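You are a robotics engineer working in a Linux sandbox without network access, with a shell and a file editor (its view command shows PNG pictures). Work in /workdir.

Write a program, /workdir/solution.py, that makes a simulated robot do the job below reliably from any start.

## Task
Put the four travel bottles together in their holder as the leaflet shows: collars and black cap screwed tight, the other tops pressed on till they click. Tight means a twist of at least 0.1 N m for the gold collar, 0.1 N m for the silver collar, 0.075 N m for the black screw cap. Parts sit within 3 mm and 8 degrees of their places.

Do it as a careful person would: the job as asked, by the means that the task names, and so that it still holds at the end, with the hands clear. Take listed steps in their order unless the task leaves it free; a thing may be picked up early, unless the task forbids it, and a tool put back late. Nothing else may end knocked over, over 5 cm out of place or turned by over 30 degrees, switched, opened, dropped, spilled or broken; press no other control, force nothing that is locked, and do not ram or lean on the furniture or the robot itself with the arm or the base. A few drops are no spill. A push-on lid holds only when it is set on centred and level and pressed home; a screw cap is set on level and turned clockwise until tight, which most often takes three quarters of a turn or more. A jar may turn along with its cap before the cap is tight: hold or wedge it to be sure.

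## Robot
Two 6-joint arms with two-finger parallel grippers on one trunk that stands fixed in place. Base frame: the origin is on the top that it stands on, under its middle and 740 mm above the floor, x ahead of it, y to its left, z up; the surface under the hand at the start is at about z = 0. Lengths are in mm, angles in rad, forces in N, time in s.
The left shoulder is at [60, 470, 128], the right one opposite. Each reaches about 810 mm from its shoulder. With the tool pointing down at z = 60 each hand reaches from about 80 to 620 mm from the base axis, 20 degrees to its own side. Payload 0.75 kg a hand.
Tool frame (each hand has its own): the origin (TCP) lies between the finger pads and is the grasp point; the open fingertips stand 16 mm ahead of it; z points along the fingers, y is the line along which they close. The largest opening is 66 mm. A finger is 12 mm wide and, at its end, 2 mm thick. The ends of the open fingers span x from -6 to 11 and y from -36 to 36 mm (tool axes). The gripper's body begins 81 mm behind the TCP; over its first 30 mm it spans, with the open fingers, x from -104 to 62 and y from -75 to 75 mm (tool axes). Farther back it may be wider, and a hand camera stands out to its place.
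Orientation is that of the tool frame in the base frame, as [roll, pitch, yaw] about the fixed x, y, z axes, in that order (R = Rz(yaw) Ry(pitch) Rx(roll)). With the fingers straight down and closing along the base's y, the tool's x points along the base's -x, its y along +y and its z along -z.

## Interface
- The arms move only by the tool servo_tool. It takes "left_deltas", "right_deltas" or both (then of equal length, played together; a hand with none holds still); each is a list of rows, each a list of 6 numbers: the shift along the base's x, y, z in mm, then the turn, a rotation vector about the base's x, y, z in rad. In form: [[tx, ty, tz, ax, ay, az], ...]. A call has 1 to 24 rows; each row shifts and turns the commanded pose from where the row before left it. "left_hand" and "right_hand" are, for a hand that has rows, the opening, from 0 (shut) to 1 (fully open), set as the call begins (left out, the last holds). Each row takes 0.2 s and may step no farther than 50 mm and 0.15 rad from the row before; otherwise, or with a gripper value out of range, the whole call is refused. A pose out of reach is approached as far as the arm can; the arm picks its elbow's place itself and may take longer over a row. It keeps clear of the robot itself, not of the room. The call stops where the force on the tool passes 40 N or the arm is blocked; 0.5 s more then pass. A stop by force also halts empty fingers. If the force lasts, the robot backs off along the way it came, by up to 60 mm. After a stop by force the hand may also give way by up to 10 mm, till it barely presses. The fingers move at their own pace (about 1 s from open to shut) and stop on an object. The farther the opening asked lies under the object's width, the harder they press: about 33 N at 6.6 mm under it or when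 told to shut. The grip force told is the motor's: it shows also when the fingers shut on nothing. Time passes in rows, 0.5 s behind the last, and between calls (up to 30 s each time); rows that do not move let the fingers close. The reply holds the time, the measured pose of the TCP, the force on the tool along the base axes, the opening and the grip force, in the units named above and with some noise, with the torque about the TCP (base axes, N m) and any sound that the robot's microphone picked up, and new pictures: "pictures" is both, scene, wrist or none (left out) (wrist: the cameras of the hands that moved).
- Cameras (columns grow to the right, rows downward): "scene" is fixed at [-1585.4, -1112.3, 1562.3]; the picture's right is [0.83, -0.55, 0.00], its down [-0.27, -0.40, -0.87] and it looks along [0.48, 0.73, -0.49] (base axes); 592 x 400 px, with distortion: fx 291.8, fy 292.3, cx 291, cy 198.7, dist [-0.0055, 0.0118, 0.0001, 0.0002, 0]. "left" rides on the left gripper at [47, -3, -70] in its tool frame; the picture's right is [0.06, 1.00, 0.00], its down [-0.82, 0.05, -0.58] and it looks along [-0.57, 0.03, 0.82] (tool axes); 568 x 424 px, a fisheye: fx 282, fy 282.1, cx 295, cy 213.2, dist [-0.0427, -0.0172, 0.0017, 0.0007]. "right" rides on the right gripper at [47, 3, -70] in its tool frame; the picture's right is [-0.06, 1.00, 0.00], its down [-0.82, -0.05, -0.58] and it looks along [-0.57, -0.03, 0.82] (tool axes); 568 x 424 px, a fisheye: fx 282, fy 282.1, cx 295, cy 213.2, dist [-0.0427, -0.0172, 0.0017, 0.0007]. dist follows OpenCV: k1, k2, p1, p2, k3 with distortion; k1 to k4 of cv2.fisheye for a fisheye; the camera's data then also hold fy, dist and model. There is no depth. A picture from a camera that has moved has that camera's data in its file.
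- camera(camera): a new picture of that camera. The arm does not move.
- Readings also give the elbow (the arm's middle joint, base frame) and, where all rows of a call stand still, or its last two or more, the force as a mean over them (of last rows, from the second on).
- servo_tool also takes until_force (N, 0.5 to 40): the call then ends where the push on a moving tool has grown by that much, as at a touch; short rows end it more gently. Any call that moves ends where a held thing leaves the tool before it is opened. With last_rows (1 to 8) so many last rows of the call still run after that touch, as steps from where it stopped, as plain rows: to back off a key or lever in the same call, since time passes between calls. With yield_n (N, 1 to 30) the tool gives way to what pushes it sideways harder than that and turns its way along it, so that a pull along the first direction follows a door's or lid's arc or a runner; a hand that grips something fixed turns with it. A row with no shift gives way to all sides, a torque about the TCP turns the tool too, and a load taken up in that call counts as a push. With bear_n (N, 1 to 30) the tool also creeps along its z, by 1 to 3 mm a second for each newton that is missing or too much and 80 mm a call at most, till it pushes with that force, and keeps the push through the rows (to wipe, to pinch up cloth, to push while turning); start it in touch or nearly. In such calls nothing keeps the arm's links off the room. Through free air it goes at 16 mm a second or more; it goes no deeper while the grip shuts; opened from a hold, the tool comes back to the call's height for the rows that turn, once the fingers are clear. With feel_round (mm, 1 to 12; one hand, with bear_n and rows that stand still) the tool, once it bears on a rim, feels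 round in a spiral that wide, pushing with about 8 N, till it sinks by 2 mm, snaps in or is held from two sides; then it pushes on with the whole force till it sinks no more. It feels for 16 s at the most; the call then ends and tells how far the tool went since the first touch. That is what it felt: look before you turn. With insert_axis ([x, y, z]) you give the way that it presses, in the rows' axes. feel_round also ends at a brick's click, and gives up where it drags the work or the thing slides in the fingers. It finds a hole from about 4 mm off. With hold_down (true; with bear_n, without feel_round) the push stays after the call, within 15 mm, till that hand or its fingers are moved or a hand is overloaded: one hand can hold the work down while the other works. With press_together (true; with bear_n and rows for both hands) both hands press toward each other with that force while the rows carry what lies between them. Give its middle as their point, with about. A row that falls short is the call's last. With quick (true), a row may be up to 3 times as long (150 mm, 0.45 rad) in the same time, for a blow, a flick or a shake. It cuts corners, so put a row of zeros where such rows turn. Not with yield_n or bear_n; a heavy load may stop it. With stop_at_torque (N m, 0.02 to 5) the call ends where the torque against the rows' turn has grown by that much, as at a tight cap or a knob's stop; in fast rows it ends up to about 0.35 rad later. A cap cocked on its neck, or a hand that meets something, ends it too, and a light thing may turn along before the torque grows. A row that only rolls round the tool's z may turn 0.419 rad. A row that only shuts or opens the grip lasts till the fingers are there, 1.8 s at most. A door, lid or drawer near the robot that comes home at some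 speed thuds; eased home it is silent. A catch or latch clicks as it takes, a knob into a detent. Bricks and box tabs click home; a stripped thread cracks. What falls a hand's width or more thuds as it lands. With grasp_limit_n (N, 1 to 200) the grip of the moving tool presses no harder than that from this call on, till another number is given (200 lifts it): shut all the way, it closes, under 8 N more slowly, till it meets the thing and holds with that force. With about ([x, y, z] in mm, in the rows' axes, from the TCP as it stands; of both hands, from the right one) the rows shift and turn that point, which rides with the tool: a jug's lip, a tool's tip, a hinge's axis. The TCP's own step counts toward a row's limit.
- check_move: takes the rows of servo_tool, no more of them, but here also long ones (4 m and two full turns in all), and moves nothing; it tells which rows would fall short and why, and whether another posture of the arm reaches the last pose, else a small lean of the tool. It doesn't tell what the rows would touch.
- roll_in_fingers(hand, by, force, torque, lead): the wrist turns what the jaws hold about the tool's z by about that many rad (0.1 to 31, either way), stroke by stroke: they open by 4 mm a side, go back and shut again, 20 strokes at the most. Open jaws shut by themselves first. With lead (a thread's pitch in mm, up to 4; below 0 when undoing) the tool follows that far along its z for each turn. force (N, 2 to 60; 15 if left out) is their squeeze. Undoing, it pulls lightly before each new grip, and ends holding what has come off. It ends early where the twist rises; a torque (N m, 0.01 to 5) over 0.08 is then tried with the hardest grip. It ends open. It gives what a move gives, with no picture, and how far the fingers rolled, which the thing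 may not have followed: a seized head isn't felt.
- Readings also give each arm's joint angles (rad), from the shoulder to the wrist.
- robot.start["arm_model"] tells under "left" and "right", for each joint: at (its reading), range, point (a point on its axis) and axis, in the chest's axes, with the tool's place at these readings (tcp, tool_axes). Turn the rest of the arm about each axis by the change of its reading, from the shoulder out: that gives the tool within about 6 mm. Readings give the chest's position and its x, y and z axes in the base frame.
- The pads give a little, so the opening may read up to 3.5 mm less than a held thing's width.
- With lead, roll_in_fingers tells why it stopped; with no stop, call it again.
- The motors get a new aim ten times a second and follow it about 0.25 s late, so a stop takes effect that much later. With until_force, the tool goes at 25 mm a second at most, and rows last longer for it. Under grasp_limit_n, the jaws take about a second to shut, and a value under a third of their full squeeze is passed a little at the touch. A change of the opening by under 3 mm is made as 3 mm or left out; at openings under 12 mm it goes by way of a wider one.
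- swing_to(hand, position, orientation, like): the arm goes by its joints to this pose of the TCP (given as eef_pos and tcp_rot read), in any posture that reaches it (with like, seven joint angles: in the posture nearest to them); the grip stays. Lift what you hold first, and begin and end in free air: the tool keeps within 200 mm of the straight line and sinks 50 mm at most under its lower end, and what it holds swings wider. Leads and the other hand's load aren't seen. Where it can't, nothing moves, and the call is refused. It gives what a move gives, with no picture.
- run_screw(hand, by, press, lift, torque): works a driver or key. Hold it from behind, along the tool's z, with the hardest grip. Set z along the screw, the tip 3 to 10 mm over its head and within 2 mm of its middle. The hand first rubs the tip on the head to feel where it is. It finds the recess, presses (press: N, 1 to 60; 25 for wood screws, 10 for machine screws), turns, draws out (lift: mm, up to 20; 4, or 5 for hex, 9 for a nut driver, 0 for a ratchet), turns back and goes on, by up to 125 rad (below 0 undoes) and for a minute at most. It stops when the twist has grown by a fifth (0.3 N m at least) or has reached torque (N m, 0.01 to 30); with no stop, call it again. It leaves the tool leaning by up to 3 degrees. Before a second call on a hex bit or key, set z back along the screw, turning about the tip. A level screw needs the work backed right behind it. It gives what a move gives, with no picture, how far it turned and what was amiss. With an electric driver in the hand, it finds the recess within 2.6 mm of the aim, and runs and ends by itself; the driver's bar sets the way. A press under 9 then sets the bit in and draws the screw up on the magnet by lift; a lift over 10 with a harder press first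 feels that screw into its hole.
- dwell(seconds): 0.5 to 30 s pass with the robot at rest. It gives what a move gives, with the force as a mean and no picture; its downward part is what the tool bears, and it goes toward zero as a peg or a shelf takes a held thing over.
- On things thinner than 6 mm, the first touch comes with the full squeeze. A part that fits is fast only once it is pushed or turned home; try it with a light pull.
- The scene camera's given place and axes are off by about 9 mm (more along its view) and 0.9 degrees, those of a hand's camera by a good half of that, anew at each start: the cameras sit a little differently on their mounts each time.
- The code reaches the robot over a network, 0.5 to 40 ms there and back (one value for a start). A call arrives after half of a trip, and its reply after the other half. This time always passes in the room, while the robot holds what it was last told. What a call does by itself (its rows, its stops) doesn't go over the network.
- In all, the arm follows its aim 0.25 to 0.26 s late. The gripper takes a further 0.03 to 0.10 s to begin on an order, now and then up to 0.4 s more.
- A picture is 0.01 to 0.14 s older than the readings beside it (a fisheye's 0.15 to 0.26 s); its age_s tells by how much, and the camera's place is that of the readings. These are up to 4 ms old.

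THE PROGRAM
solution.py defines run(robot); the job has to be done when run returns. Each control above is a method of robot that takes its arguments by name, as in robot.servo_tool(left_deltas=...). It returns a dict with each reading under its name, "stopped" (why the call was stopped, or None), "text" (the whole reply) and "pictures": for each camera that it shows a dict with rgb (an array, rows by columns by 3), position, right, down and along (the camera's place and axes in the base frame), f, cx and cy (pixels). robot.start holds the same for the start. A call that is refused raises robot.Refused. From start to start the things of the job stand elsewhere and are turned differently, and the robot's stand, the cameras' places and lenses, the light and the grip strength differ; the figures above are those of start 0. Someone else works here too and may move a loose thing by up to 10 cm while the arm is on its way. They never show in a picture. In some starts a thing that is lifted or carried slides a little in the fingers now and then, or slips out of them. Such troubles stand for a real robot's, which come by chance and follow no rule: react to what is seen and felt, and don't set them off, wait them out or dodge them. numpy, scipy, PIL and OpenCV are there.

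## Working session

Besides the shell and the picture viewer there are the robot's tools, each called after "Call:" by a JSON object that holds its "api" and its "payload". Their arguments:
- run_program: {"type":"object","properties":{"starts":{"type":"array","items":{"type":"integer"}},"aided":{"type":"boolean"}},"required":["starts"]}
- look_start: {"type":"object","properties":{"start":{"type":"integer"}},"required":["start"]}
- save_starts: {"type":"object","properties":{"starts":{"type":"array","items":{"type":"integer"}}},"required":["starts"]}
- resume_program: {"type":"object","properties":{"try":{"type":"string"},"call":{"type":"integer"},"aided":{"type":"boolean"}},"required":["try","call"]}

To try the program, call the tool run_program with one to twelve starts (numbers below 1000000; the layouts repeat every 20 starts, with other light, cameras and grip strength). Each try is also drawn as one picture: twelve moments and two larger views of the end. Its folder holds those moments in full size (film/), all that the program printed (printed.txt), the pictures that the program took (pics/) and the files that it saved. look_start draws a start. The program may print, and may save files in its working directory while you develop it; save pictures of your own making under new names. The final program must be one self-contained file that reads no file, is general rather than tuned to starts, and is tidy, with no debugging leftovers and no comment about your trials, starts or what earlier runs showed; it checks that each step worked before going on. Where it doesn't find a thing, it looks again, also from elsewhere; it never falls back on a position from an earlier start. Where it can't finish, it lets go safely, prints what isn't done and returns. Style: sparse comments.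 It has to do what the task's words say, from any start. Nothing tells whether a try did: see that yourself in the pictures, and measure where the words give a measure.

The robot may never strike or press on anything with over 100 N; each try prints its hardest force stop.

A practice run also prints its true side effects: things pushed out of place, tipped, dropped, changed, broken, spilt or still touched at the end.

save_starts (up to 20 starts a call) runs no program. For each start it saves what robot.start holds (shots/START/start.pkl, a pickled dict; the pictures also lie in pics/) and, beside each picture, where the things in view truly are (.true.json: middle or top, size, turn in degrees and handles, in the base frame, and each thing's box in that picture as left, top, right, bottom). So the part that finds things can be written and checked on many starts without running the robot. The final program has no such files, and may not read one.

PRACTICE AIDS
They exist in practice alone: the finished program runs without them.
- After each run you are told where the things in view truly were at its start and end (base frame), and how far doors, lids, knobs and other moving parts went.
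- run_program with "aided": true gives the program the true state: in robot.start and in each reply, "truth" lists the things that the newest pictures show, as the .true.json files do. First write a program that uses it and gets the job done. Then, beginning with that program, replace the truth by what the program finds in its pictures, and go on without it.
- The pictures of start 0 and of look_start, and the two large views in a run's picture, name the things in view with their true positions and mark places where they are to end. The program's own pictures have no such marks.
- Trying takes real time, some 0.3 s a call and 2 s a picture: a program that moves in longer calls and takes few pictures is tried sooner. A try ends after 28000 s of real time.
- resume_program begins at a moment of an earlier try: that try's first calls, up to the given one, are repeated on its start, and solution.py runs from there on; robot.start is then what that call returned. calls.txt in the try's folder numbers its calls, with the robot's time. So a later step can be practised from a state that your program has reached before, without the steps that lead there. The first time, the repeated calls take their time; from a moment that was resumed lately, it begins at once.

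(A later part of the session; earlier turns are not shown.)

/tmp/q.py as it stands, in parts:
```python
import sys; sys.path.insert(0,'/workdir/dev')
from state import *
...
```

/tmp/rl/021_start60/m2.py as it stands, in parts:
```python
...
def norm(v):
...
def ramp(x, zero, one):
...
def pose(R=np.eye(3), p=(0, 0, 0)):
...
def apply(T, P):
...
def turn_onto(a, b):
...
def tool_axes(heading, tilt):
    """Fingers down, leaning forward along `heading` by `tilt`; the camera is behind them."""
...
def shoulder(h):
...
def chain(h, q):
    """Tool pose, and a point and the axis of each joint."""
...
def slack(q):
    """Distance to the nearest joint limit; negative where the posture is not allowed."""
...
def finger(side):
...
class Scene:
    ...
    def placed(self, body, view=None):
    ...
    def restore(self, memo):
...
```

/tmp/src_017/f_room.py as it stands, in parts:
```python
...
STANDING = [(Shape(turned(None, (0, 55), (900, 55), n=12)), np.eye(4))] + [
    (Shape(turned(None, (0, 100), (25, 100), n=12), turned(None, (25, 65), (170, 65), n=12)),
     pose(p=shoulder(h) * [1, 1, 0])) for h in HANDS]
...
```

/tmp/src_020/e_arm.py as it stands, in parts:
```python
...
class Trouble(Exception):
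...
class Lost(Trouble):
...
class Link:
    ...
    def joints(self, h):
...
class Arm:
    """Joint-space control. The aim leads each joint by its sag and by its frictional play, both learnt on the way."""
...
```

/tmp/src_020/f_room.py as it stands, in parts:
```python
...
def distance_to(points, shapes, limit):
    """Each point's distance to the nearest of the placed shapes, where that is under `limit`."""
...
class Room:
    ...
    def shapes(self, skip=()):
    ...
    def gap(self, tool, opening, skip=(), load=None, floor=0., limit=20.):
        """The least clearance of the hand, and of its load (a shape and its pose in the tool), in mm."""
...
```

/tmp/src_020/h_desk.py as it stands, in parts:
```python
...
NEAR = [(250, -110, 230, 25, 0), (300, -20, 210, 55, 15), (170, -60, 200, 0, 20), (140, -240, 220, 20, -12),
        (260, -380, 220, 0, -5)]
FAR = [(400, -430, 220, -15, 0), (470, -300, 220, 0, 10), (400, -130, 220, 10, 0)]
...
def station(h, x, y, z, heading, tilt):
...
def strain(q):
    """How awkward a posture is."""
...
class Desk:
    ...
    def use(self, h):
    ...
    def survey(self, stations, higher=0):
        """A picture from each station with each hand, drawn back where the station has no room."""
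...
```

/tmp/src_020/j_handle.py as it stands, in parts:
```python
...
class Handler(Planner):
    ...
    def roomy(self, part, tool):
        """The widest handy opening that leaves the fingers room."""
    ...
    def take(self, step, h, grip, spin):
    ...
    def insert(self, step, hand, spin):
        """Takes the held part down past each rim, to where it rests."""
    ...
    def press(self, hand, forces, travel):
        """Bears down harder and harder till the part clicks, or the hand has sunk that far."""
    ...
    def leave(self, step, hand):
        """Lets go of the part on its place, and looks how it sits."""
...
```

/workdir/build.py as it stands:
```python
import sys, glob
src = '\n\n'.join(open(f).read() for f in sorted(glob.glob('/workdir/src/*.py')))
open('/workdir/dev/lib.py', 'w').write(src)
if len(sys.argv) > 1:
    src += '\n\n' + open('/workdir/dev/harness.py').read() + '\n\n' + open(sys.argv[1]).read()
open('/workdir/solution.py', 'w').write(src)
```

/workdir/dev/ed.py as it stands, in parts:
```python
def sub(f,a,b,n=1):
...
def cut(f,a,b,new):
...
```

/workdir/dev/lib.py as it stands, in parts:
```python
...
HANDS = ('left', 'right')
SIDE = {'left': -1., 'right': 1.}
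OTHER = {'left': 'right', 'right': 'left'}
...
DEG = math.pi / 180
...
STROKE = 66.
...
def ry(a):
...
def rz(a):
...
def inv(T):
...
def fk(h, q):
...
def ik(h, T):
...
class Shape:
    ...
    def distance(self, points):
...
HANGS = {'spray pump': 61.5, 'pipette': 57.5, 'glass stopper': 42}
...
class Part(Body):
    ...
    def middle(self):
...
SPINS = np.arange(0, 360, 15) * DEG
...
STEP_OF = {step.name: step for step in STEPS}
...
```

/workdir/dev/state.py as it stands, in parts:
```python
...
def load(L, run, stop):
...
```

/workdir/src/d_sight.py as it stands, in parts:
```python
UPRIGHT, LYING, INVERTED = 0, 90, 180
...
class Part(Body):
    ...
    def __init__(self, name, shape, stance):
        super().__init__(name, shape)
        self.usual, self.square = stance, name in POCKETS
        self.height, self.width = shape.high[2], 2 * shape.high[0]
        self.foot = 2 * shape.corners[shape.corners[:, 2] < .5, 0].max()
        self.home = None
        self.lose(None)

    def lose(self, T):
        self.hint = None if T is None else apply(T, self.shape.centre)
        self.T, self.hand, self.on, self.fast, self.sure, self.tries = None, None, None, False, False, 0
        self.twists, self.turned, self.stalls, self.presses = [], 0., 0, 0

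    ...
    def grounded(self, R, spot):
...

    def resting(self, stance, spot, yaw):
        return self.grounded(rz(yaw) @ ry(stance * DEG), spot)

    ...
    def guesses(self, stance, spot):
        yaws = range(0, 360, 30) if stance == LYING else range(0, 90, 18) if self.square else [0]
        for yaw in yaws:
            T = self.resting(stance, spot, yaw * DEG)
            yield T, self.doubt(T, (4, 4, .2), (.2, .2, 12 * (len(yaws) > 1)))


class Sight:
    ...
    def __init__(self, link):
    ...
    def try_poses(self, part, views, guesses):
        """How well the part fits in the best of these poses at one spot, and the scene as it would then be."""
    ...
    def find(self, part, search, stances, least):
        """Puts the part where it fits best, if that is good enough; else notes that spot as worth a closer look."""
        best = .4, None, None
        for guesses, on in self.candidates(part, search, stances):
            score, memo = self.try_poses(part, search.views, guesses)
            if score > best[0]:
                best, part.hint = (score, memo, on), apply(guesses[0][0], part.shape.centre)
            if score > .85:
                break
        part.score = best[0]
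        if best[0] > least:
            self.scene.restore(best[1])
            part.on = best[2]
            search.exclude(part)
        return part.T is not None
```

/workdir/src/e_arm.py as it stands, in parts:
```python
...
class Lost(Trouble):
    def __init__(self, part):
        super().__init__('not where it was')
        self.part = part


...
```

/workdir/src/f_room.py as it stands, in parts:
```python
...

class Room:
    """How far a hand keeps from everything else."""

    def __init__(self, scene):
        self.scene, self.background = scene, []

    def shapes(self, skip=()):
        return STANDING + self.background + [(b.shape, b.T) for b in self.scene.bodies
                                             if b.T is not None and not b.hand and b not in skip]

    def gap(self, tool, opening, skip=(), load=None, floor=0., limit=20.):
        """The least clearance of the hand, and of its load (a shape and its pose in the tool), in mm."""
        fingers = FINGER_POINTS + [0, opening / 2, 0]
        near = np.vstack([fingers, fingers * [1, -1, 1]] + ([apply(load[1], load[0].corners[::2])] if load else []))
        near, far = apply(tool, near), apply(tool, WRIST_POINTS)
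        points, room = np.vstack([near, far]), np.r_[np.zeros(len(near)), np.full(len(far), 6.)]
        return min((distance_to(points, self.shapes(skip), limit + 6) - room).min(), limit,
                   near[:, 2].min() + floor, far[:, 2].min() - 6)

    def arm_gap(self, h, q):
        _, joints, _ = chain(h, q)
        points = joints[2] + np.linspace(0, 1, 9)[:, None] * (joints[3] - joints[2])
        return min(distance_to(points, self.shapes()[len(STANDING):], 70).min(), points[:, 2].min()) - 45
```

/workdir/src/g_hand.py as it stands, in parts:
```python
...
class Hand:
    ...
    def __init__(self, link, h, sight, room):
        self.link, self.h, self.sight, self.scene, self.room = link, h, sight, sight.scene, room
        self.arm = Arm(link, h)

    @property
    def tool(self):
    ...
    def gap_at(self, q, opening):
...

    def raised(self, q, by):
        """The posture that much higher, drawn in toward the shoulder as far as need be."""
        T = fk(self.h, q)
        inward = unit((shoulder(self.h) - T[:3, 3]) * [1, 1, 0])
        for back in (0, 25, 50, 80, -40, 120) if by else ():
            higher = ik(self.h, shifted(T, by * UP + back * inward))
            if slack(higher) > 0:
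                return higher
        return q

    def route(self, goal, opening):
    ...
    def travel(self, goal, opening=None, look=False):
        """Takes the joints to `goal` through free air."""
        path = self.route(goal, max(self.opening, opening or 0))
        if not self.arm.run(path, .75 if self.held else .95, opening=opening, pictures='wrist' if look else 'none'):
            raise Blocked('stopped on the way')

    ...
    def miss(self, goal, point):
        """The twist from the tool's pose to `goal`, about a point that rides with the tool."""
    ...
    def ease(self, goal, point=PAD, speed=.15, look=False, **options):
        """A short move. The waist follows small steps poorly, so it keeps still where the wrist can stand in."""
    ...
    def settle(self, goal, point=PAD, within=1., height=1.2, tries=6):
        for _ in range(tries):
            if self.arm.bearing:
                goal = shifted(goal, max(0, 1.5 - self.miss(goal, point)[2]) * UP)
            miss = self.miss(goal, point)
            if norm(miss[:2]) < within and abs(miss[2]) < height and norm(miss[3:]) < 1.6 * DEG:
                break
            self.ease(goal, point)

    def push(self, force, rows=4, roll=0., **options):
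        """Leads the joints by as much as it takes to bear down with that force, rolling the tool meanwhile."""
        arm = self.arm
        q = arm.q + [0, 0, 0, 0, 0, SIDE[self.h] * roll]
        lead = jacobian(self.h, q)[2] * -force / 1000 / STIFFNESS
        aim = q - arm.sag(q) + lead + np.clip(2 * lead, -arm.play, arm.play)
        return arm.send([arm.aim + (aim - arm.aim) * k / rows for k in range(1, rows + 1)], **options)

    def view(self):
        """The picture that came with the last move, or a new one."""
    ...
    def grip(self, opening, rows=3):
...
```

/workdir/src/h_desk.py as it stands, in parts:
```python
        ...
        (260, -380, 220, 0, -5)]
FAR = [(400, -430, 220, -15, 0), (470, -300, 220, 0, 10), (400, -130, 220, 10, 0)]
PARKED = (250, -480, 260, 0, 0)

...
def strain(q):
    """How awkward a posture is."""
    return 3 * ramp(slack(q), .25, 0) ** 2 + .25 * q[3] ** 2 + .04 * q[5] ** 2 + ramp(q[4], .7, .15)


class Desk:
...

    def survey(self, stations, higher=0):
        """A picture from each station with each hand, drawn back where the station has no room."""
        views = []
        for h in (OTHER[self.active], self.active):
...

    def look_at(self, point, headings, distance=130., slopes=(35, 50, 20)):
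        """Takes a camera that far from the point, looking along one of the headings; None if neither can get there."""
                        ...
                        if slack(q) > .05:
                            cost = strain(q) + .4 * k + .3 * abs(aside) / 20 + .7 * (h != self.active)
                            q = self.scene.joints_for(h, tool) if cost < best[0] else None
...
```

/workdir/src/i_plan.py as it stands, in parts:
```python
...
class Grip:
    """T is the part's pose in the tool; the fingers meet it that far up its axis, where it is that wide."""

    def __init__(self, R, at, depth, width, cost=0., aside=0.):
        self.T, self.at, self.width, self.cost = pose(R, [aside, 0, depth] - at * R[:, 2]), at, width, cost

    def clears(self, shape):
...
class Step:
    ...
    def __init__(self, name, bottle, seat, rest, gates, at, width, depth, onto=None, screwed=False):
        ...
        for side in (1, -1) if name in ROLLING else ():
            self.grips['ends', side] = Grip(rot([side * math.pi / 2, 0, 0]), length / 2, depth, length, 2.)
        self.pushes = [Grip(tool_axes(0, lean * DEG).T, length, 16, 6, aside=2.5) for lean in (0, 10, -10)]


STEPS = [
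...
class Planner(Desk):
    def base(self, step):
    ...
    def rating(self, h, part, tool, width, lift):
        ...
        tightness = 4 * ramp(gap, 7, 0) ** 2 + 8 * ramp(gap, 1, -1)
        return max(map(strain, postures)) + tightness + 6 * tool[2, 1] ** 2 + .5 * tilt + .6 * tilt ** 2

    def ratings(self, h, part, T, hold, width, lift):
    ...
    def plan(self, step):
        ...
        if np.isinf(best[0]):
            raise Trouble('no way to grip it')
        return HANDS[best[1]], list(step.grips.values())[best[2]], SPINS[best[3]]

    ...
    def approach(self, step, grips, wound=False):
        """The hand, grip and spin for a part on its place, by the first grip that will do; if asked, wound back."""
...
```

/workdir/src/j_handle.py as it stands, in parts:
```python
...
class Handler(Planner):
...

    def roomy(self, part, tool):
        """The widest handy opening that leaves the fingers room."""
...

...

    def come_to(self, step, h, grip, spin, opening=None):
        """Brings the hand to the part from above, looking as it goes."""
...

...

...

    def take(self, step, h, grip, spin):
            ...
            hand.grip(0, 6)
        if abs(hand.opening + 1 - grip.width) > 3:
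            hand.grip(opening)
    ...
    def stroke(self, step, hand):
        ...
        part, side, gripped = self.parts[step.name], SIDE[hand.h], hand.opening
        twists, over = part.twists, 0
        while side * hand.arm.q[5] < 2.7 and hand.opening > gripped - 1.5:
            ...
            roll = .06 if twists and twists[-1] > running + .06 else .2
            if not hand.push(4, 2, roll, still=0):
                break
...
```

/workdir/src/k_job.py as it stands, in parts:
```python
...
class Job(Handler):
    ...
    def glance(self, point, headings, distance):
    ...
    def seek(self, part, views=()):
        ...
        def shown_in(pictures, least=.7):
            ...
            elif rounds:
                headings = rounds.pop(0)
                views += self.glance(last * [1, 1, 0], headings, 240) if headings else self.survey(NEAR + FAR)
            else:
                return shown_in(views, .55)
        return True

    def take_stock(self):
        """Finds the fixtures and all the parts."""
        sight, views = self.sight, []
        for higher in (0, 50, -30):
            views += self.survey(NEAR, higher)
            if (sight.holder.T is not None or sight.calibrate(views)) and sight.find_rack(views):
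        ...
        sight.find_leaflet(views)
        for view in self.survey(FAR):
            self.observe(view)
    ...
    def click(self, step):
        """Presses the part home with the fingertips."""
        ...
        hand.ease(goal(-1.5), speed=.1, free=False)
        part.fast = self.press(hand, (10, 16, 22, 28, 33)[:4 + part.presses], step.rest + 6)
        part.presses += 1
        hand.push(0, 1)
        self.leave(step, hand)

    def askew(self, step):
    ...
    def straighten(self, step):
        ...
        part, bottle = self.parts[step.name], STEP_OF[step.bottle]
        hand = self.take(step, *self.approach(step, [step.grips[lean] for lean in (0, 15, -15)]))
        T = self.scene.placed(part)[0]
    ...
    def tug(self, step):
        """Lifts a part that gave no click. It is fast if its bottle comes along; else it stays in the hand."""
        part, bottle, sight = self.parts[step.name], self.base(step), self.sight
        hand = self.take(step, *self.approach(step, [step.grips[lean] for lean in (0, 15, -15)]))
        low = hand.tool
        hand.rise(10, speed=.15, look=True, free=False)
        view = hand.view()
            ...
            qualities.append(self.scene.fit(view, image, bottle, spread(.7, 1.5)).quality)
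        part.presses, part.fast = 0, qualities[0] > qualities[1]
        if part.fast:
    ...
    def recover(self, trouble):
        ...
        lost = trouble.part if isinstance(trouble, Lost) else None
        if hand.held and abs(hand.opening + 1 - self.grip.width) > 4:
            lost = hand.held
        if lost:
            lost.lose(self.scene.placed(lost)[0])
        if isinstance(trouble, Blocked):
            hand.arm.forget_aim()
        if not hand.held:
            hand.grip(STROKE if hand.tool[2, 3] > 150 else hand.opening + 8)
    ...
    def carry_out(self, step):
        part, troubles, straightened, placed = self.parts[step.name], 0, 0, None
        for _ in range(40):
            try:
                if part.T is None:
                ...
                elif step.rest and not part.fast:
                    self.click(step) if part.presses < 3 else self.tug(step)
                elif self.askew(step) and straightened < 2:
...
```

```bash
cd /workdir; cat > /tmp/e1.py <<'E'
import sys; sys.path.insert(0,'/workdir/dev')
from ed import *
import os; os.chdir('/workdir/src')
# keep-out round the arm's own base
sub('f_room.py','''        _, joints, _ = chain(h, q)
        points = joints[2] + np.linspace(0, 1, 9)[:, None] * (joints[3] - joints[2])
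        return min(distance_to(points, self.shapes()[len(STANDING):], 70).min(), points[:, 2].min()) - 45
''','''        _, joints, _ = chain(h, q)
        points = joints[2] + np.linspace(0, 1, 9)[:, None] * (joints[3] - joints[2])
        forearm = min(distance_to(points, self.shapes()[len(STANDING):], 70).min(), points[:, 2].min()) - 45
        return min(forearm, base_gap(q))
''')
sub('f_room.py','''class Room:''','''def base_gap(q):
    """How far the hand keeps from the zone round the arm's own base that the robot won't enter."""
    return norm(apply(fk('left', q), [0, 0, -54]) - shoulder('left') * [1, 1, 0]) - 186


class Room:''')
sub('h_desk.py','''    return 3 * ramp(slack(q), .25, 0) ** 2 + .25 * q[3] ** 2 + .04 * q[5] ** 2 + ramp(q[4], .7, .15)
''','''    wrist = .25 * q[3] ** 2 + ramp(q[4], .7, .15) + .04 * q[5] ** 2
    return wrist + 3 * ramp(slack(q), .25, 0) ** 2 + 6 * ramp(base_gap(q), 30, 5)
''')
# stations
sub('h_desk.py','''FAR = [(400, -430, 220, -15, 0), (470, -300, 220, 0, 10), (400, -130, 220, 10, 0)]
''','''OUTER = [(400, -430, 220, -15, 0), (470, -300, 220, 0, 10), (400, -130, 220, 10, 0), (270, -350, 220, 60, -15),
         (110, -290, 240, -10, -15), (50, -230, 220, -50, -15)]
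CHANGES = (0, 0, 0, 0, 0), (25, -30, 30, 25, 0), (-15, -20, -25, -20, 5), (0, 0, 50, 0, 0)
''')
cut('h_desk.py','    def survey','    def look_at','''    def survey(self, stations, change=0):
        """A picture from each station with each hand, drawn back where the station has no room."""
        views = []
        for h in (OTHER[self.active], self.active):
            hand = self.use(h)
            for x, *rest in np.add(stations, CHANGES[change % len(CHANGES)]):
                postures = [station(h, x - back, *rest) for back in (0, 40, 80, 120)]
                q = next((q for q in postures if slack(q) > 0 and hand.gap_at(q, STROKE) > 5), None)
                if q is not None:
                    hand.travel(q, STROKE, look=True)
                    views.append(hand.view())
        return views

''')
sub('h_desk.py','cost = strain(q) + .4 * k + .3 * abs(aside) / 20 + .7 * (h != self.active)','cost = strain(q) + self.hands[h].qualms(q) + .4 * k + .015 * abs(aside) + .7 * (h != self.active)')
sub('g_hand.py','''        self.arm = Arm(link, h)
''','''        self.arm = Arm(link, h)
        self.bound_for, self.mishaps = self.arm.q, []
''')
sub('g_hand.py','''    def raised(''','''    def qualms(self, q):
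        """The cost of going back to a posture in which something went wrong."""
        return sum(3 * math.exp(-(norm(q - mishap) / .35) ** 2) for mishap in self.mishaps)

    def raised(''')
sub('g_hand.py','''        path = self.route(goal, max(''','''        self.bound_for = goal
        path = self.route(goal, max(''')
sub('g_hand.py','''            if norm(miss[:2]) < within and abs(miss[2]) < height and norm(miss[3:]) < 1.6 * DEG:
                break
            self.ease(goal, point)
''','''            there = norm(miss[:2]) < within and abs(miss[2]) < height and norm(miss[3:]) < 1.6 * DEG
            if there or self.link.reply['stopped'] or not self.ease(goal, point):
                break
''')
cut('g_hand.py','    def push','        lead = jacobian','''    def push(self, force, rows=4, roll=0., line=None, **options):
        """Leads the joints by as much as it takes to bear down with that force, rolling the tool meanwhile.

        With `line`, a posture, the tool keeps to the upright line and the lean that it has there.
        """
        arm = self.arm
        q = arm.q + [0, 0, 0, 0, 0, SIDE[self.h] * roll]
        if line is not None:
            T, kept = fk(self.h, q), fk(self.h, line)
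            q = ik(self.h, pose(turn_onto(T[:3, 2], kept[:3, 2]) @ T[:3, :3], [*kept[:2, 3], T[2, 3]]))
''')
sub('i_plan.py','''        return max(map(strain, postures)) + tightness + 6 * tool[2, 1] ** 2 + .5 * tilt + .6 * tilt ** 2
''','''        posture = max(map(strain, postures)) + self.hands[h].qualms(postures[1])
        return posture + tightness + 6 * tool[2, 1] ** 2 + .5 * tilt + .6 * tilt ** 2
''')
sub('i_plan.py','''    def __init__(self, R, at, depth, width, cost=0., aside=0.):
        self.T, self.at, self.width, self.cost = pose(R, [aside, 0, depth] - at * R[:, 2]), at, width, cost
''','''    def __init__(self, R, at, depth, width, cost=0., aside=0., give=4.):
        self.T = pose(R, [aside, 0, depth] - at * R[:, 2])
        self.at, self.width, self.cost, self.give = at, width, cost, give

    def holds(self, opening, margin=0.):
        return -self.give - margin < opening - self.width < 2 + margin
''')
sub('i_plan.py','length / 2, depth, length, 2.)','length / 2, depth, length, 2., give=8.)')
sub('i_plan.py',"""            raise Trouble('no way to grip it')
        return HANDS""","""            raise Lost(part, 'no way to grip it')
        return HANDS""")
sub('i_plan.py',"""        self.pushes = [Grip(tool_axes(0, lean * DEG).T, length, 16, 6, aside=2.5) for lean in (0, 10, -10)]
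""","""        self.pushes = [Grip(tool_axes(0, lean * DEG).T, length, 16, 6, aside=2.5) for lean in (0, 10, -10)]
        self.pointed = name in HANGS
""")
sub('e_arm.py','''    def __init__(self, part):
        super().__init__('not where it was')''','''    def __init__(self, part, why='not where it was'):
        super().__init__(why)''')
cut('j_handle.py','    def roomy','    def come_to','''    def roomy(self, part, tool, most=18):
        """The widest opening, up to that much over the part's width, that leaves the fingers room."""
        widths = np.minimum(STROKE, self.grip.width + np.arange(most, 7, -10 / 3))
        return next((w for w in widths if self.room.gap(tool, w, [part], floor=6) > 3), widths[-1])

    def check_hold(self, hand):
        if not self.grip.holds(hand.opening, 1):
            raise Trouble('not in the fingers')

''')
sub('j_handle.py','if abs(hand.opening + 1 - grip.width) > 3:','if not grip.holds(hand.opening):')
sub('j_handle.py','''        hand.push(0, 1)
        hand.grip(self.roomy(part, hand.tool), 2)
''','''        """Opens wide, since a thin wall can cling to a finger."""
        hand.push(0, 1)
        hand.grip(self.roomy(part, hand.tool, 48), 2)
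''')
sub('j_handle.py','twists, over = part.twists, 0','twists, over, line = part.twists, 0, hand.arm.q')
sub('j_handle.py','hand.push(4, 2, roll, still=0)','hand.push(4, 2, roll, line, still=0)')
sub('k_job.py','if hand.held and abs(hand.opening + 1 - self.grip.width) > 4:','if hand.held and not self.grip.holds(hand.opening, 1):')
sub('k_job.py','''            lost.lose(self.scene.placed(lost)[0])
''','''            lost.lose(self.scene.placed(lost)[0])
        else:
            hand.mishaps.append(hand.bound_for)
''')
sub('k_job.py','''        for _ in range(40):
''','''        for hand in self.hands.values():
            hand.mishaps.clear()
        for _ in range(40):
''')
sub('k_job.py','''(10, 16, 22, 28, 33)[:4 + part.presses], step.rest + 6)
        part.presses += 1
''','''(10, 16, 22, 28), step.rest + 6)
        part.pressed = True
''')
sub('k_job.py','self.click(step) if part.presses < 3 else self.tug(step)','self.tug(step) if part.pressed or step.pointed else self.click(step)')
sub('k_job.py','''        """Lifts a part that gave no click. It is fast if its bottle comes along; else it stays in the hand."""
        part, bottle, sight = self.parts[step.name], self.base(step), self.sight
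        hand = self.take(step, *self.approach(step, [step.grips[lean] for lean in (0, 15, -15)]))
        low = hand.tool
''','''        """Grips a part that gave no click and presses again; failing that, lifts it.

        It is fast if its bottle comes along; else it stays in the hand.
        """
        part, bottle, self.link.heard = self.parts[step.name], self.base(step), ''
        hand = self.take(step, *self.approach(step, step.from_above))
        low = hand.tool
        part.fast = self.press(hand, (10, 16, 22, 28), step.rest + 2)
        if part.fast:
            return self.leave(step, hand)
        hand.push(0, 1)
''')
sub('k_job.py','part.presses, part.fast = 0, qualities','part.pressed, part.fast = False, qualities')
sub('k_job.py','[step.grips[lean] for lean in (0, 15, -15)]','step.from_above')
sub('i_plan.py','''        self.pointed =''','''        self.from_above = [self.grips[lean] for lean in (0, 15, -15) if lean in self.grips]
        self.pointed =''')
sub('d_sight.py','self.twists, self.turned, self.stalls, self.presses = [], 0., 0, 0','self.twists, self.turned, self.stalls, self.pressed = [], 0., 0, False')
sub('k_job.py','''        for higher in (0, 50, -30):
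            views += self.survey(NEAR, higher)''','''        for change in (0, 3, 2):
            views += self.survey(NEAR, change)''')
sub('k_job.py','self.survey(FAR)','self.survey(OUTER)')
sub('k_job.py','''                headings = rounds.pop(0)
                views += self.glance(last * [1, 1, 0], headings, 240) if headings else self.survey(NEAR + FAR)
''','''                headings = rounds.pop(0)
                if headings:
                    views += self.glance(last * [1, 1, 0], headings, 240)
                else:
                    part.searches += 1
                    views += self.survey(NEAR + OUTER, part.searches)
''')
sub('k_job.py','return shown_in(views, .55)','return shown_in(views, .62)')
sub('d_sight.py','self.home = None','self.home, self.searches = None, 0')
sub('d_sight.py','''            score, memo = self.try_poses(part, search.views, guesses)
            if score > best[0]:
                best, part.hint = (score, memo, on), apply(guesses[0][0], part.shape.centre)
            if score > .85:
                break
        part.score = best[0]
        if best[0] > least:
            self.scene.restore(best[1])
            part.on = best[2]
''','''            score, memo = self.try_poses(part, search.views, guesses)
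            rank = score - .12 * (guesses[0][0][2, 2] < -.75)
            if rank > best[0]:
                best, part.hint = (rank, score, memo, on), apply(guesses[0][0], part.shape.centre)
            if rank > .85:
                break
        _, score, memo, on = best
        part.score = score
        if score > least:
            self.scene.restore(memo)
            part.on = on
''')
sub('d_sight.py','best = .4, None, None\n        for guesses','best = .4, 0., None, None\n        for guesses')
sub('d_sight.py','''        for yaw in yaws:
            T = self.resting(stance, spot, yaw * DEG)
''','''        for yaw, roll in itertools.product(yaws, (0, 45) if stance == LYING and self.square else [0]):
            T = self.resting(stance, spot, yaw * DEG, roll * DEG)
''')
sub('d_sight.py','''    def resting(self, stance, spot, yaw):
        return self.grounded(rz(yaw) @ ry(stance * DEG), spot)''','''    def resting(self, stance, spot, yaw, roll=0.):
        return self.grounded(rz(yaw) @ ry(stance * DEG) @ rz(roll), spot)''')
E
python /tmp/e1.py && python build.py dev/m_job.py && python /tmp/q.py
```

```text
pipette [ 248. -231.    7.] [ 0.99 -0.1   0.  ]
  start {}
  place 0.0 {-60: 2.1, -52: 1.9, -45: 1.7, -30: 1.2, -15: 0.9, 0: 0.5, 15: 0.3}
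  place 32.5 {-75: 0.6}
  place 9.7 {-75: 0.6, -60: 5.1}
   32 0.6
dabber bottle [228. -62.  16.] [ 0.78 -0.62 -0.  ]
  start {('body', -125): 3.1, ('body', -110): 5.6, -75: 1.3, ('body', 90): 4.4, ('body', 110): 2.3, ('body', 125): 1.8, ('body', 140): 2.4}
  place 0.0 {-60: 1.5, -52: 1.1, -45: 0.9, -30: 0.5, -15: 0.2, 0: 0.0, 15: 0.2, 30: 0.5}
  place 2.5 {-60: 6.3, -52: 1.4, -45: 0.9, ('body', -45): 4.4, -30: 0.5, -15: 0.2, 0: 0.0, 15: 0.2, 30: 0.6, ('body', 45): 4.5}
  place 2.5 {-60: 5.9, -52: 1.1, -45: 0.9, ('body', -45): 1.4, -30: 0.4, -15: 0.2, 0: 0.0, 15: 0.2, 30: 0.6, ('body', 45): 1.7, ('body', 52): 2.0}
   4 1.4
roller bottle [326. -75.  12.] [-0.53 -0.85  0.  ]
  start {}
  place 0.0 {-60: 1.4, -52: 1.1, ('body', -52): 1.6, -45: 0.8, ('body', -45): 1.4, -30: 0.4, -15: 0.2, 0: 0.0, 15: 0.2, 30: 0.4, ('body', 45): 1.7, ('body', 52): 1.9, ('body', 60): 2.2}
  place 2.7 {-60: 1.4, -52: 1.1, ('body', -52): 6.8, -45: 0.9, ('body', -45): 1.4, -30: 0.4, -15: 0.2, 0: 0.0, 15: 0.2, 30: 0.5, ('body', 45): 2.6}
  place 2.8 {-60: 1.4, -52: 1.1, ('body', -52): 2.9, -45: 0.8, ('body', -45): 1.6, -30: 0.4, -15: 0.2, 0: 0.0, 15: 0.2, 30: 0.4, ('body', 45): 1.6, ('body', 52): 1.8, ('body', 60): 2.4}
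   4 1.6
glass stopper [ 262. -234.    9.] [ 0.72  0.69 -0.  ]
  start {}
  place 0.0 {-60: 1.4, -52: 1.1, -45: 0.9, -30: 0.5, -15: 0.2, 0: 0.0, 15: 0.2, 30: 0.6, 45: 1.4, 52: 1.7, 60: 2.0}
  place 5.3 {-125: 6.3, -110: 0.4, -90: 0.1, -75: 0.6, -60: 9.0, -52: 11.6, -45: 13.2, 52: 3.4, 60: 0.7, 75: 0.3, 90: 0.1, 110: 4.0}
  place 5.3 {-90: 0.1, -75: 0.5, -60: 1.6, -52: 2.3, -45: 2.8, 52: 1.1, 60: 0.8, 75: 0.4, 90: 0.2, 110: 3.7}
   32 1.8
spray pump [ 400. -168.    9.] [-0.98 -0.2   0.01]
  start {}
  place 0.0 {-60: 2.1, -52: 1.9, -45: 1.7, -30: 1.1, -15: 0.9, 0: 0.5, 15: 0.3}
  place 32.5 {-75: 0.4}
  place 5.6 {-75: 0.3, -60: 1.1, -52: 1.7, -45: 2.2}
   32 0.6
gold collar [ 441. -215.    7.] [-0. -0. -1.]
  start {}
  place 0.0 {-60: 1.4, -52: 1.1, -45: 0.9, -30: 0.5, -15: 0.2, 0: 0.0, 15: 0.2}
  place 2.5 {-30: 0.5, -15: 0.2, 0: 0.0, 15: 0.2}
  place 2.6 {-30: 0.6, -15: 0.3, 0: 0.1, 15: 0.2}
   4 0.9
```

```bash
cd /workdir; cat > /tmp/q2.py <<'E'
import sys; sys.path.insert(0,'/workdir/dev')
from state import *
import lib as L
from lib import *
for run,n,name in (('67',110,'pipette'),('66',62,'roller bottle'),('66',125,'glass stopper'),('65',143,'spray pump')):
    job=load(L,'021_start'+run,n); st=L.STEP_OF[name]; p=job.parts[name]
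    print(name,p.middle.round(),p.T[:3,2].round(2),p.T[:3,3].round(1), p.T[:3,0].round(2),[(b.name,apply(b.T,b.shape.centre)[:2].round().tolist()) for b in job.scene.bodies if b.T is not None and b is not p and b.shape.distance(apply(inv(b.T),[p.middle]))[0]<70])
    for k,g in st.grips.items():
        best=None
        for spin in SPINS:
            tool=p.T@pose(rz(spin))@inv(g.T)
            if tool[2,2]>-.4 or abs(tool[2,1])>.45: continue
            gap=job.room.gap(tool,g.width+8,[p],floor=6,limit=10); free=job.room.gap(tool,g.width+8,job.scene.bodies,floor=6,limit=10)
            r=(round(gap,1),round(free,1),round(max(slack(ik(h,tool)) for h in HANDS),2))
            best=max(best or r,r)
        if best: print('   ',k,tuple(map(float,best)),end='')
    print()
E
python /tmp/q2.py
```

```text
pipette [ 248. -231.    7.] [ 0.99 -0.1   0.  ] [ 211.2 -227.6    7.4] [ 0. -0. -1.] [('holder', [293.0, -29.0])]
    -75 (-11.5, 2.6, 0.71)    -60 (-11.4, 0.9, 0.59)    -52 (-13.7, 2.6, 0.3)    -45 (-14.5, 2.1, 0.27)    -30 (-19.0, -18.6, 0.24)
roller bottle [326. -75.  12.] [-0.53 -0.85  0.  ] [346.1 -44.1  11.9] [ 0. -0. -1.] [('holder', [241.0, -84.0]), ('red bulb', [356.0, -71.0]), ('spray head', [293.0, -98.0])]
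    ('body', -140) (-16.6, -16.6, 0.29)    ('body', -125) (-4.3, 3.5, 0.44)    ('body', -110) (-2.6, 3.9, 0.43)    ('body', -90) (-3.9, 5.4, 0.61)    -75 (-3.1, 10.0, 0.52)    ('body', -75) (-4.8, 3.2, 0.61)    -60 (-3.3, 9.0, 0.11)    ('body', -60) (-4.3, 1.6, 0.25)    -52 (-3.5, 8.2, -0.11)    ('body', -52) (-5.2, 5.4, -0.07)    -45 (-13.3, 7.7, -0.64)    ('body', -45) (-10.3, 0.8, 0.17)    -30 (-17.4, -13.5, -0.76)    30 (-37.9, -37.9, -0.76)    ('body', 45) (-14.4, -4.7, -0.59)    ('body', 52) (-14.0, 7.9, -0.07)    ('body', 60) (-3.7, 3.5, 0.25)    ('body', 75) (-4.5, 4.2, 0.13)    ('body', 90) (-5.8, 5.4, 0.07)    ('body', 110) (-5.6, 2.6, -0.01)    ('body', 125) (-4.7, 1.3, 0.05)    ('body', 140) (-10.2, 1.6, 0.29)
glass stopper [ 262. -234.    9.] [ 0.72  0.69 -0.  ] [ 235.8 -259.     8.7] [-0. -0. -1.] [('holder', [241.0, -84.0]), ('rack', [300.0, -374.0]), ('dabber bottle', [241.0, -174.0]), ('blue cap', [167.0, -219.0]), ('gold collar', [345.0, -231.0])]
    -140 (-19.2, -19.2, -0.57)    -125 (-5.1, 5.5, -0.06)    -110 (-4.0, 6.0, 0.03)    -90 (-4.0, 4.0, 0.11)    -75 (-3.1, 1.7, 0.03)    -60 (-4.0, 0.0, -0.0)    -52 (-4.3, -0.5, -0.02)    -45 (-4.8, -0.9, -0.02)    -30 (-18.0, -18.0, -0.14)    30 (-42.4, -42.4, 0.12)    45 (-7.4, -7.3, 0.39)    52 (-4.9, 1.8, 0.51)    60 (-4.3, 2.0, 0.66)    75 (-4.4, 2.7, 0.85)    90 (-4.0, 4.0, 0.72)    110 (-5.9, 4.7, 0.23)    125 (-5.5, 3.2, -0.06)    140 (-4.0, -1.0, -0.57)
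spray pump [ 400. -168.    9.] [-0.98 -0.2   0.01] [ 441.4 -159.3    8.6] [-0.01 -0.   -1.  ] [('rack', [357.0, -317.0]), ('blue cap', [374.0, -154.0])]
    -75 (-12.1, 3.7, 0.35)    -60 (-10.8, 2.0, 0.03)    -52 (-10.5, 1.3, 0.07)    -45 (-10.3, 0.9, 0.14)    -30 (-16.6, -16.6, 0.28)
```

```bash
cd /workdir; python build.py dev/m_job.py && python -c "
import sys; sys.path.insert(0,'dev')
from lib import *
for ch in CHANGES:
    print([round(float(slack(station('right',*s))),2) for s in np.add(NEAR+OUTER,ch)], [int(base_gap(station('right',*s))) for s in np.add(NEAR+OUTER,ch)])
"; rm -rf /tmp/src_028; cp -r src /tmp/src_028
```

```text
[0.51, 0.77, 0.67, 0.47, 0.51, 0.6, 0.7, 0.4, 0.39, 0.42, 0.58] [310, 375, 303, 184, 167, 252, 327, 367, 186, 161, 169]
[0.42, 0.67, 0.8, 0.31, 0.41, 0.48, 0.6, 0.28, 0.38, 0.21, 0.51] [317, 379, 294, 198, 199, 289, 354, 381, 211, 181, 179]
[0.67, 0.94, 0.59, 0.62, 0.56, 0.76, 0.85, 0.62, 0.52, 0.42, 0.1] [273, 338, 276, 147, 132, 220, 294, 331, 151, 126, 140]
[0.33, 0.59, 0.51, 0.3, 0.34, 0.43, 0.53, 0.17, 0.23, 0.26, 0.59] [340, 400, 330, 222, 207, 285, 356, 393, 224, 204, 209]
```

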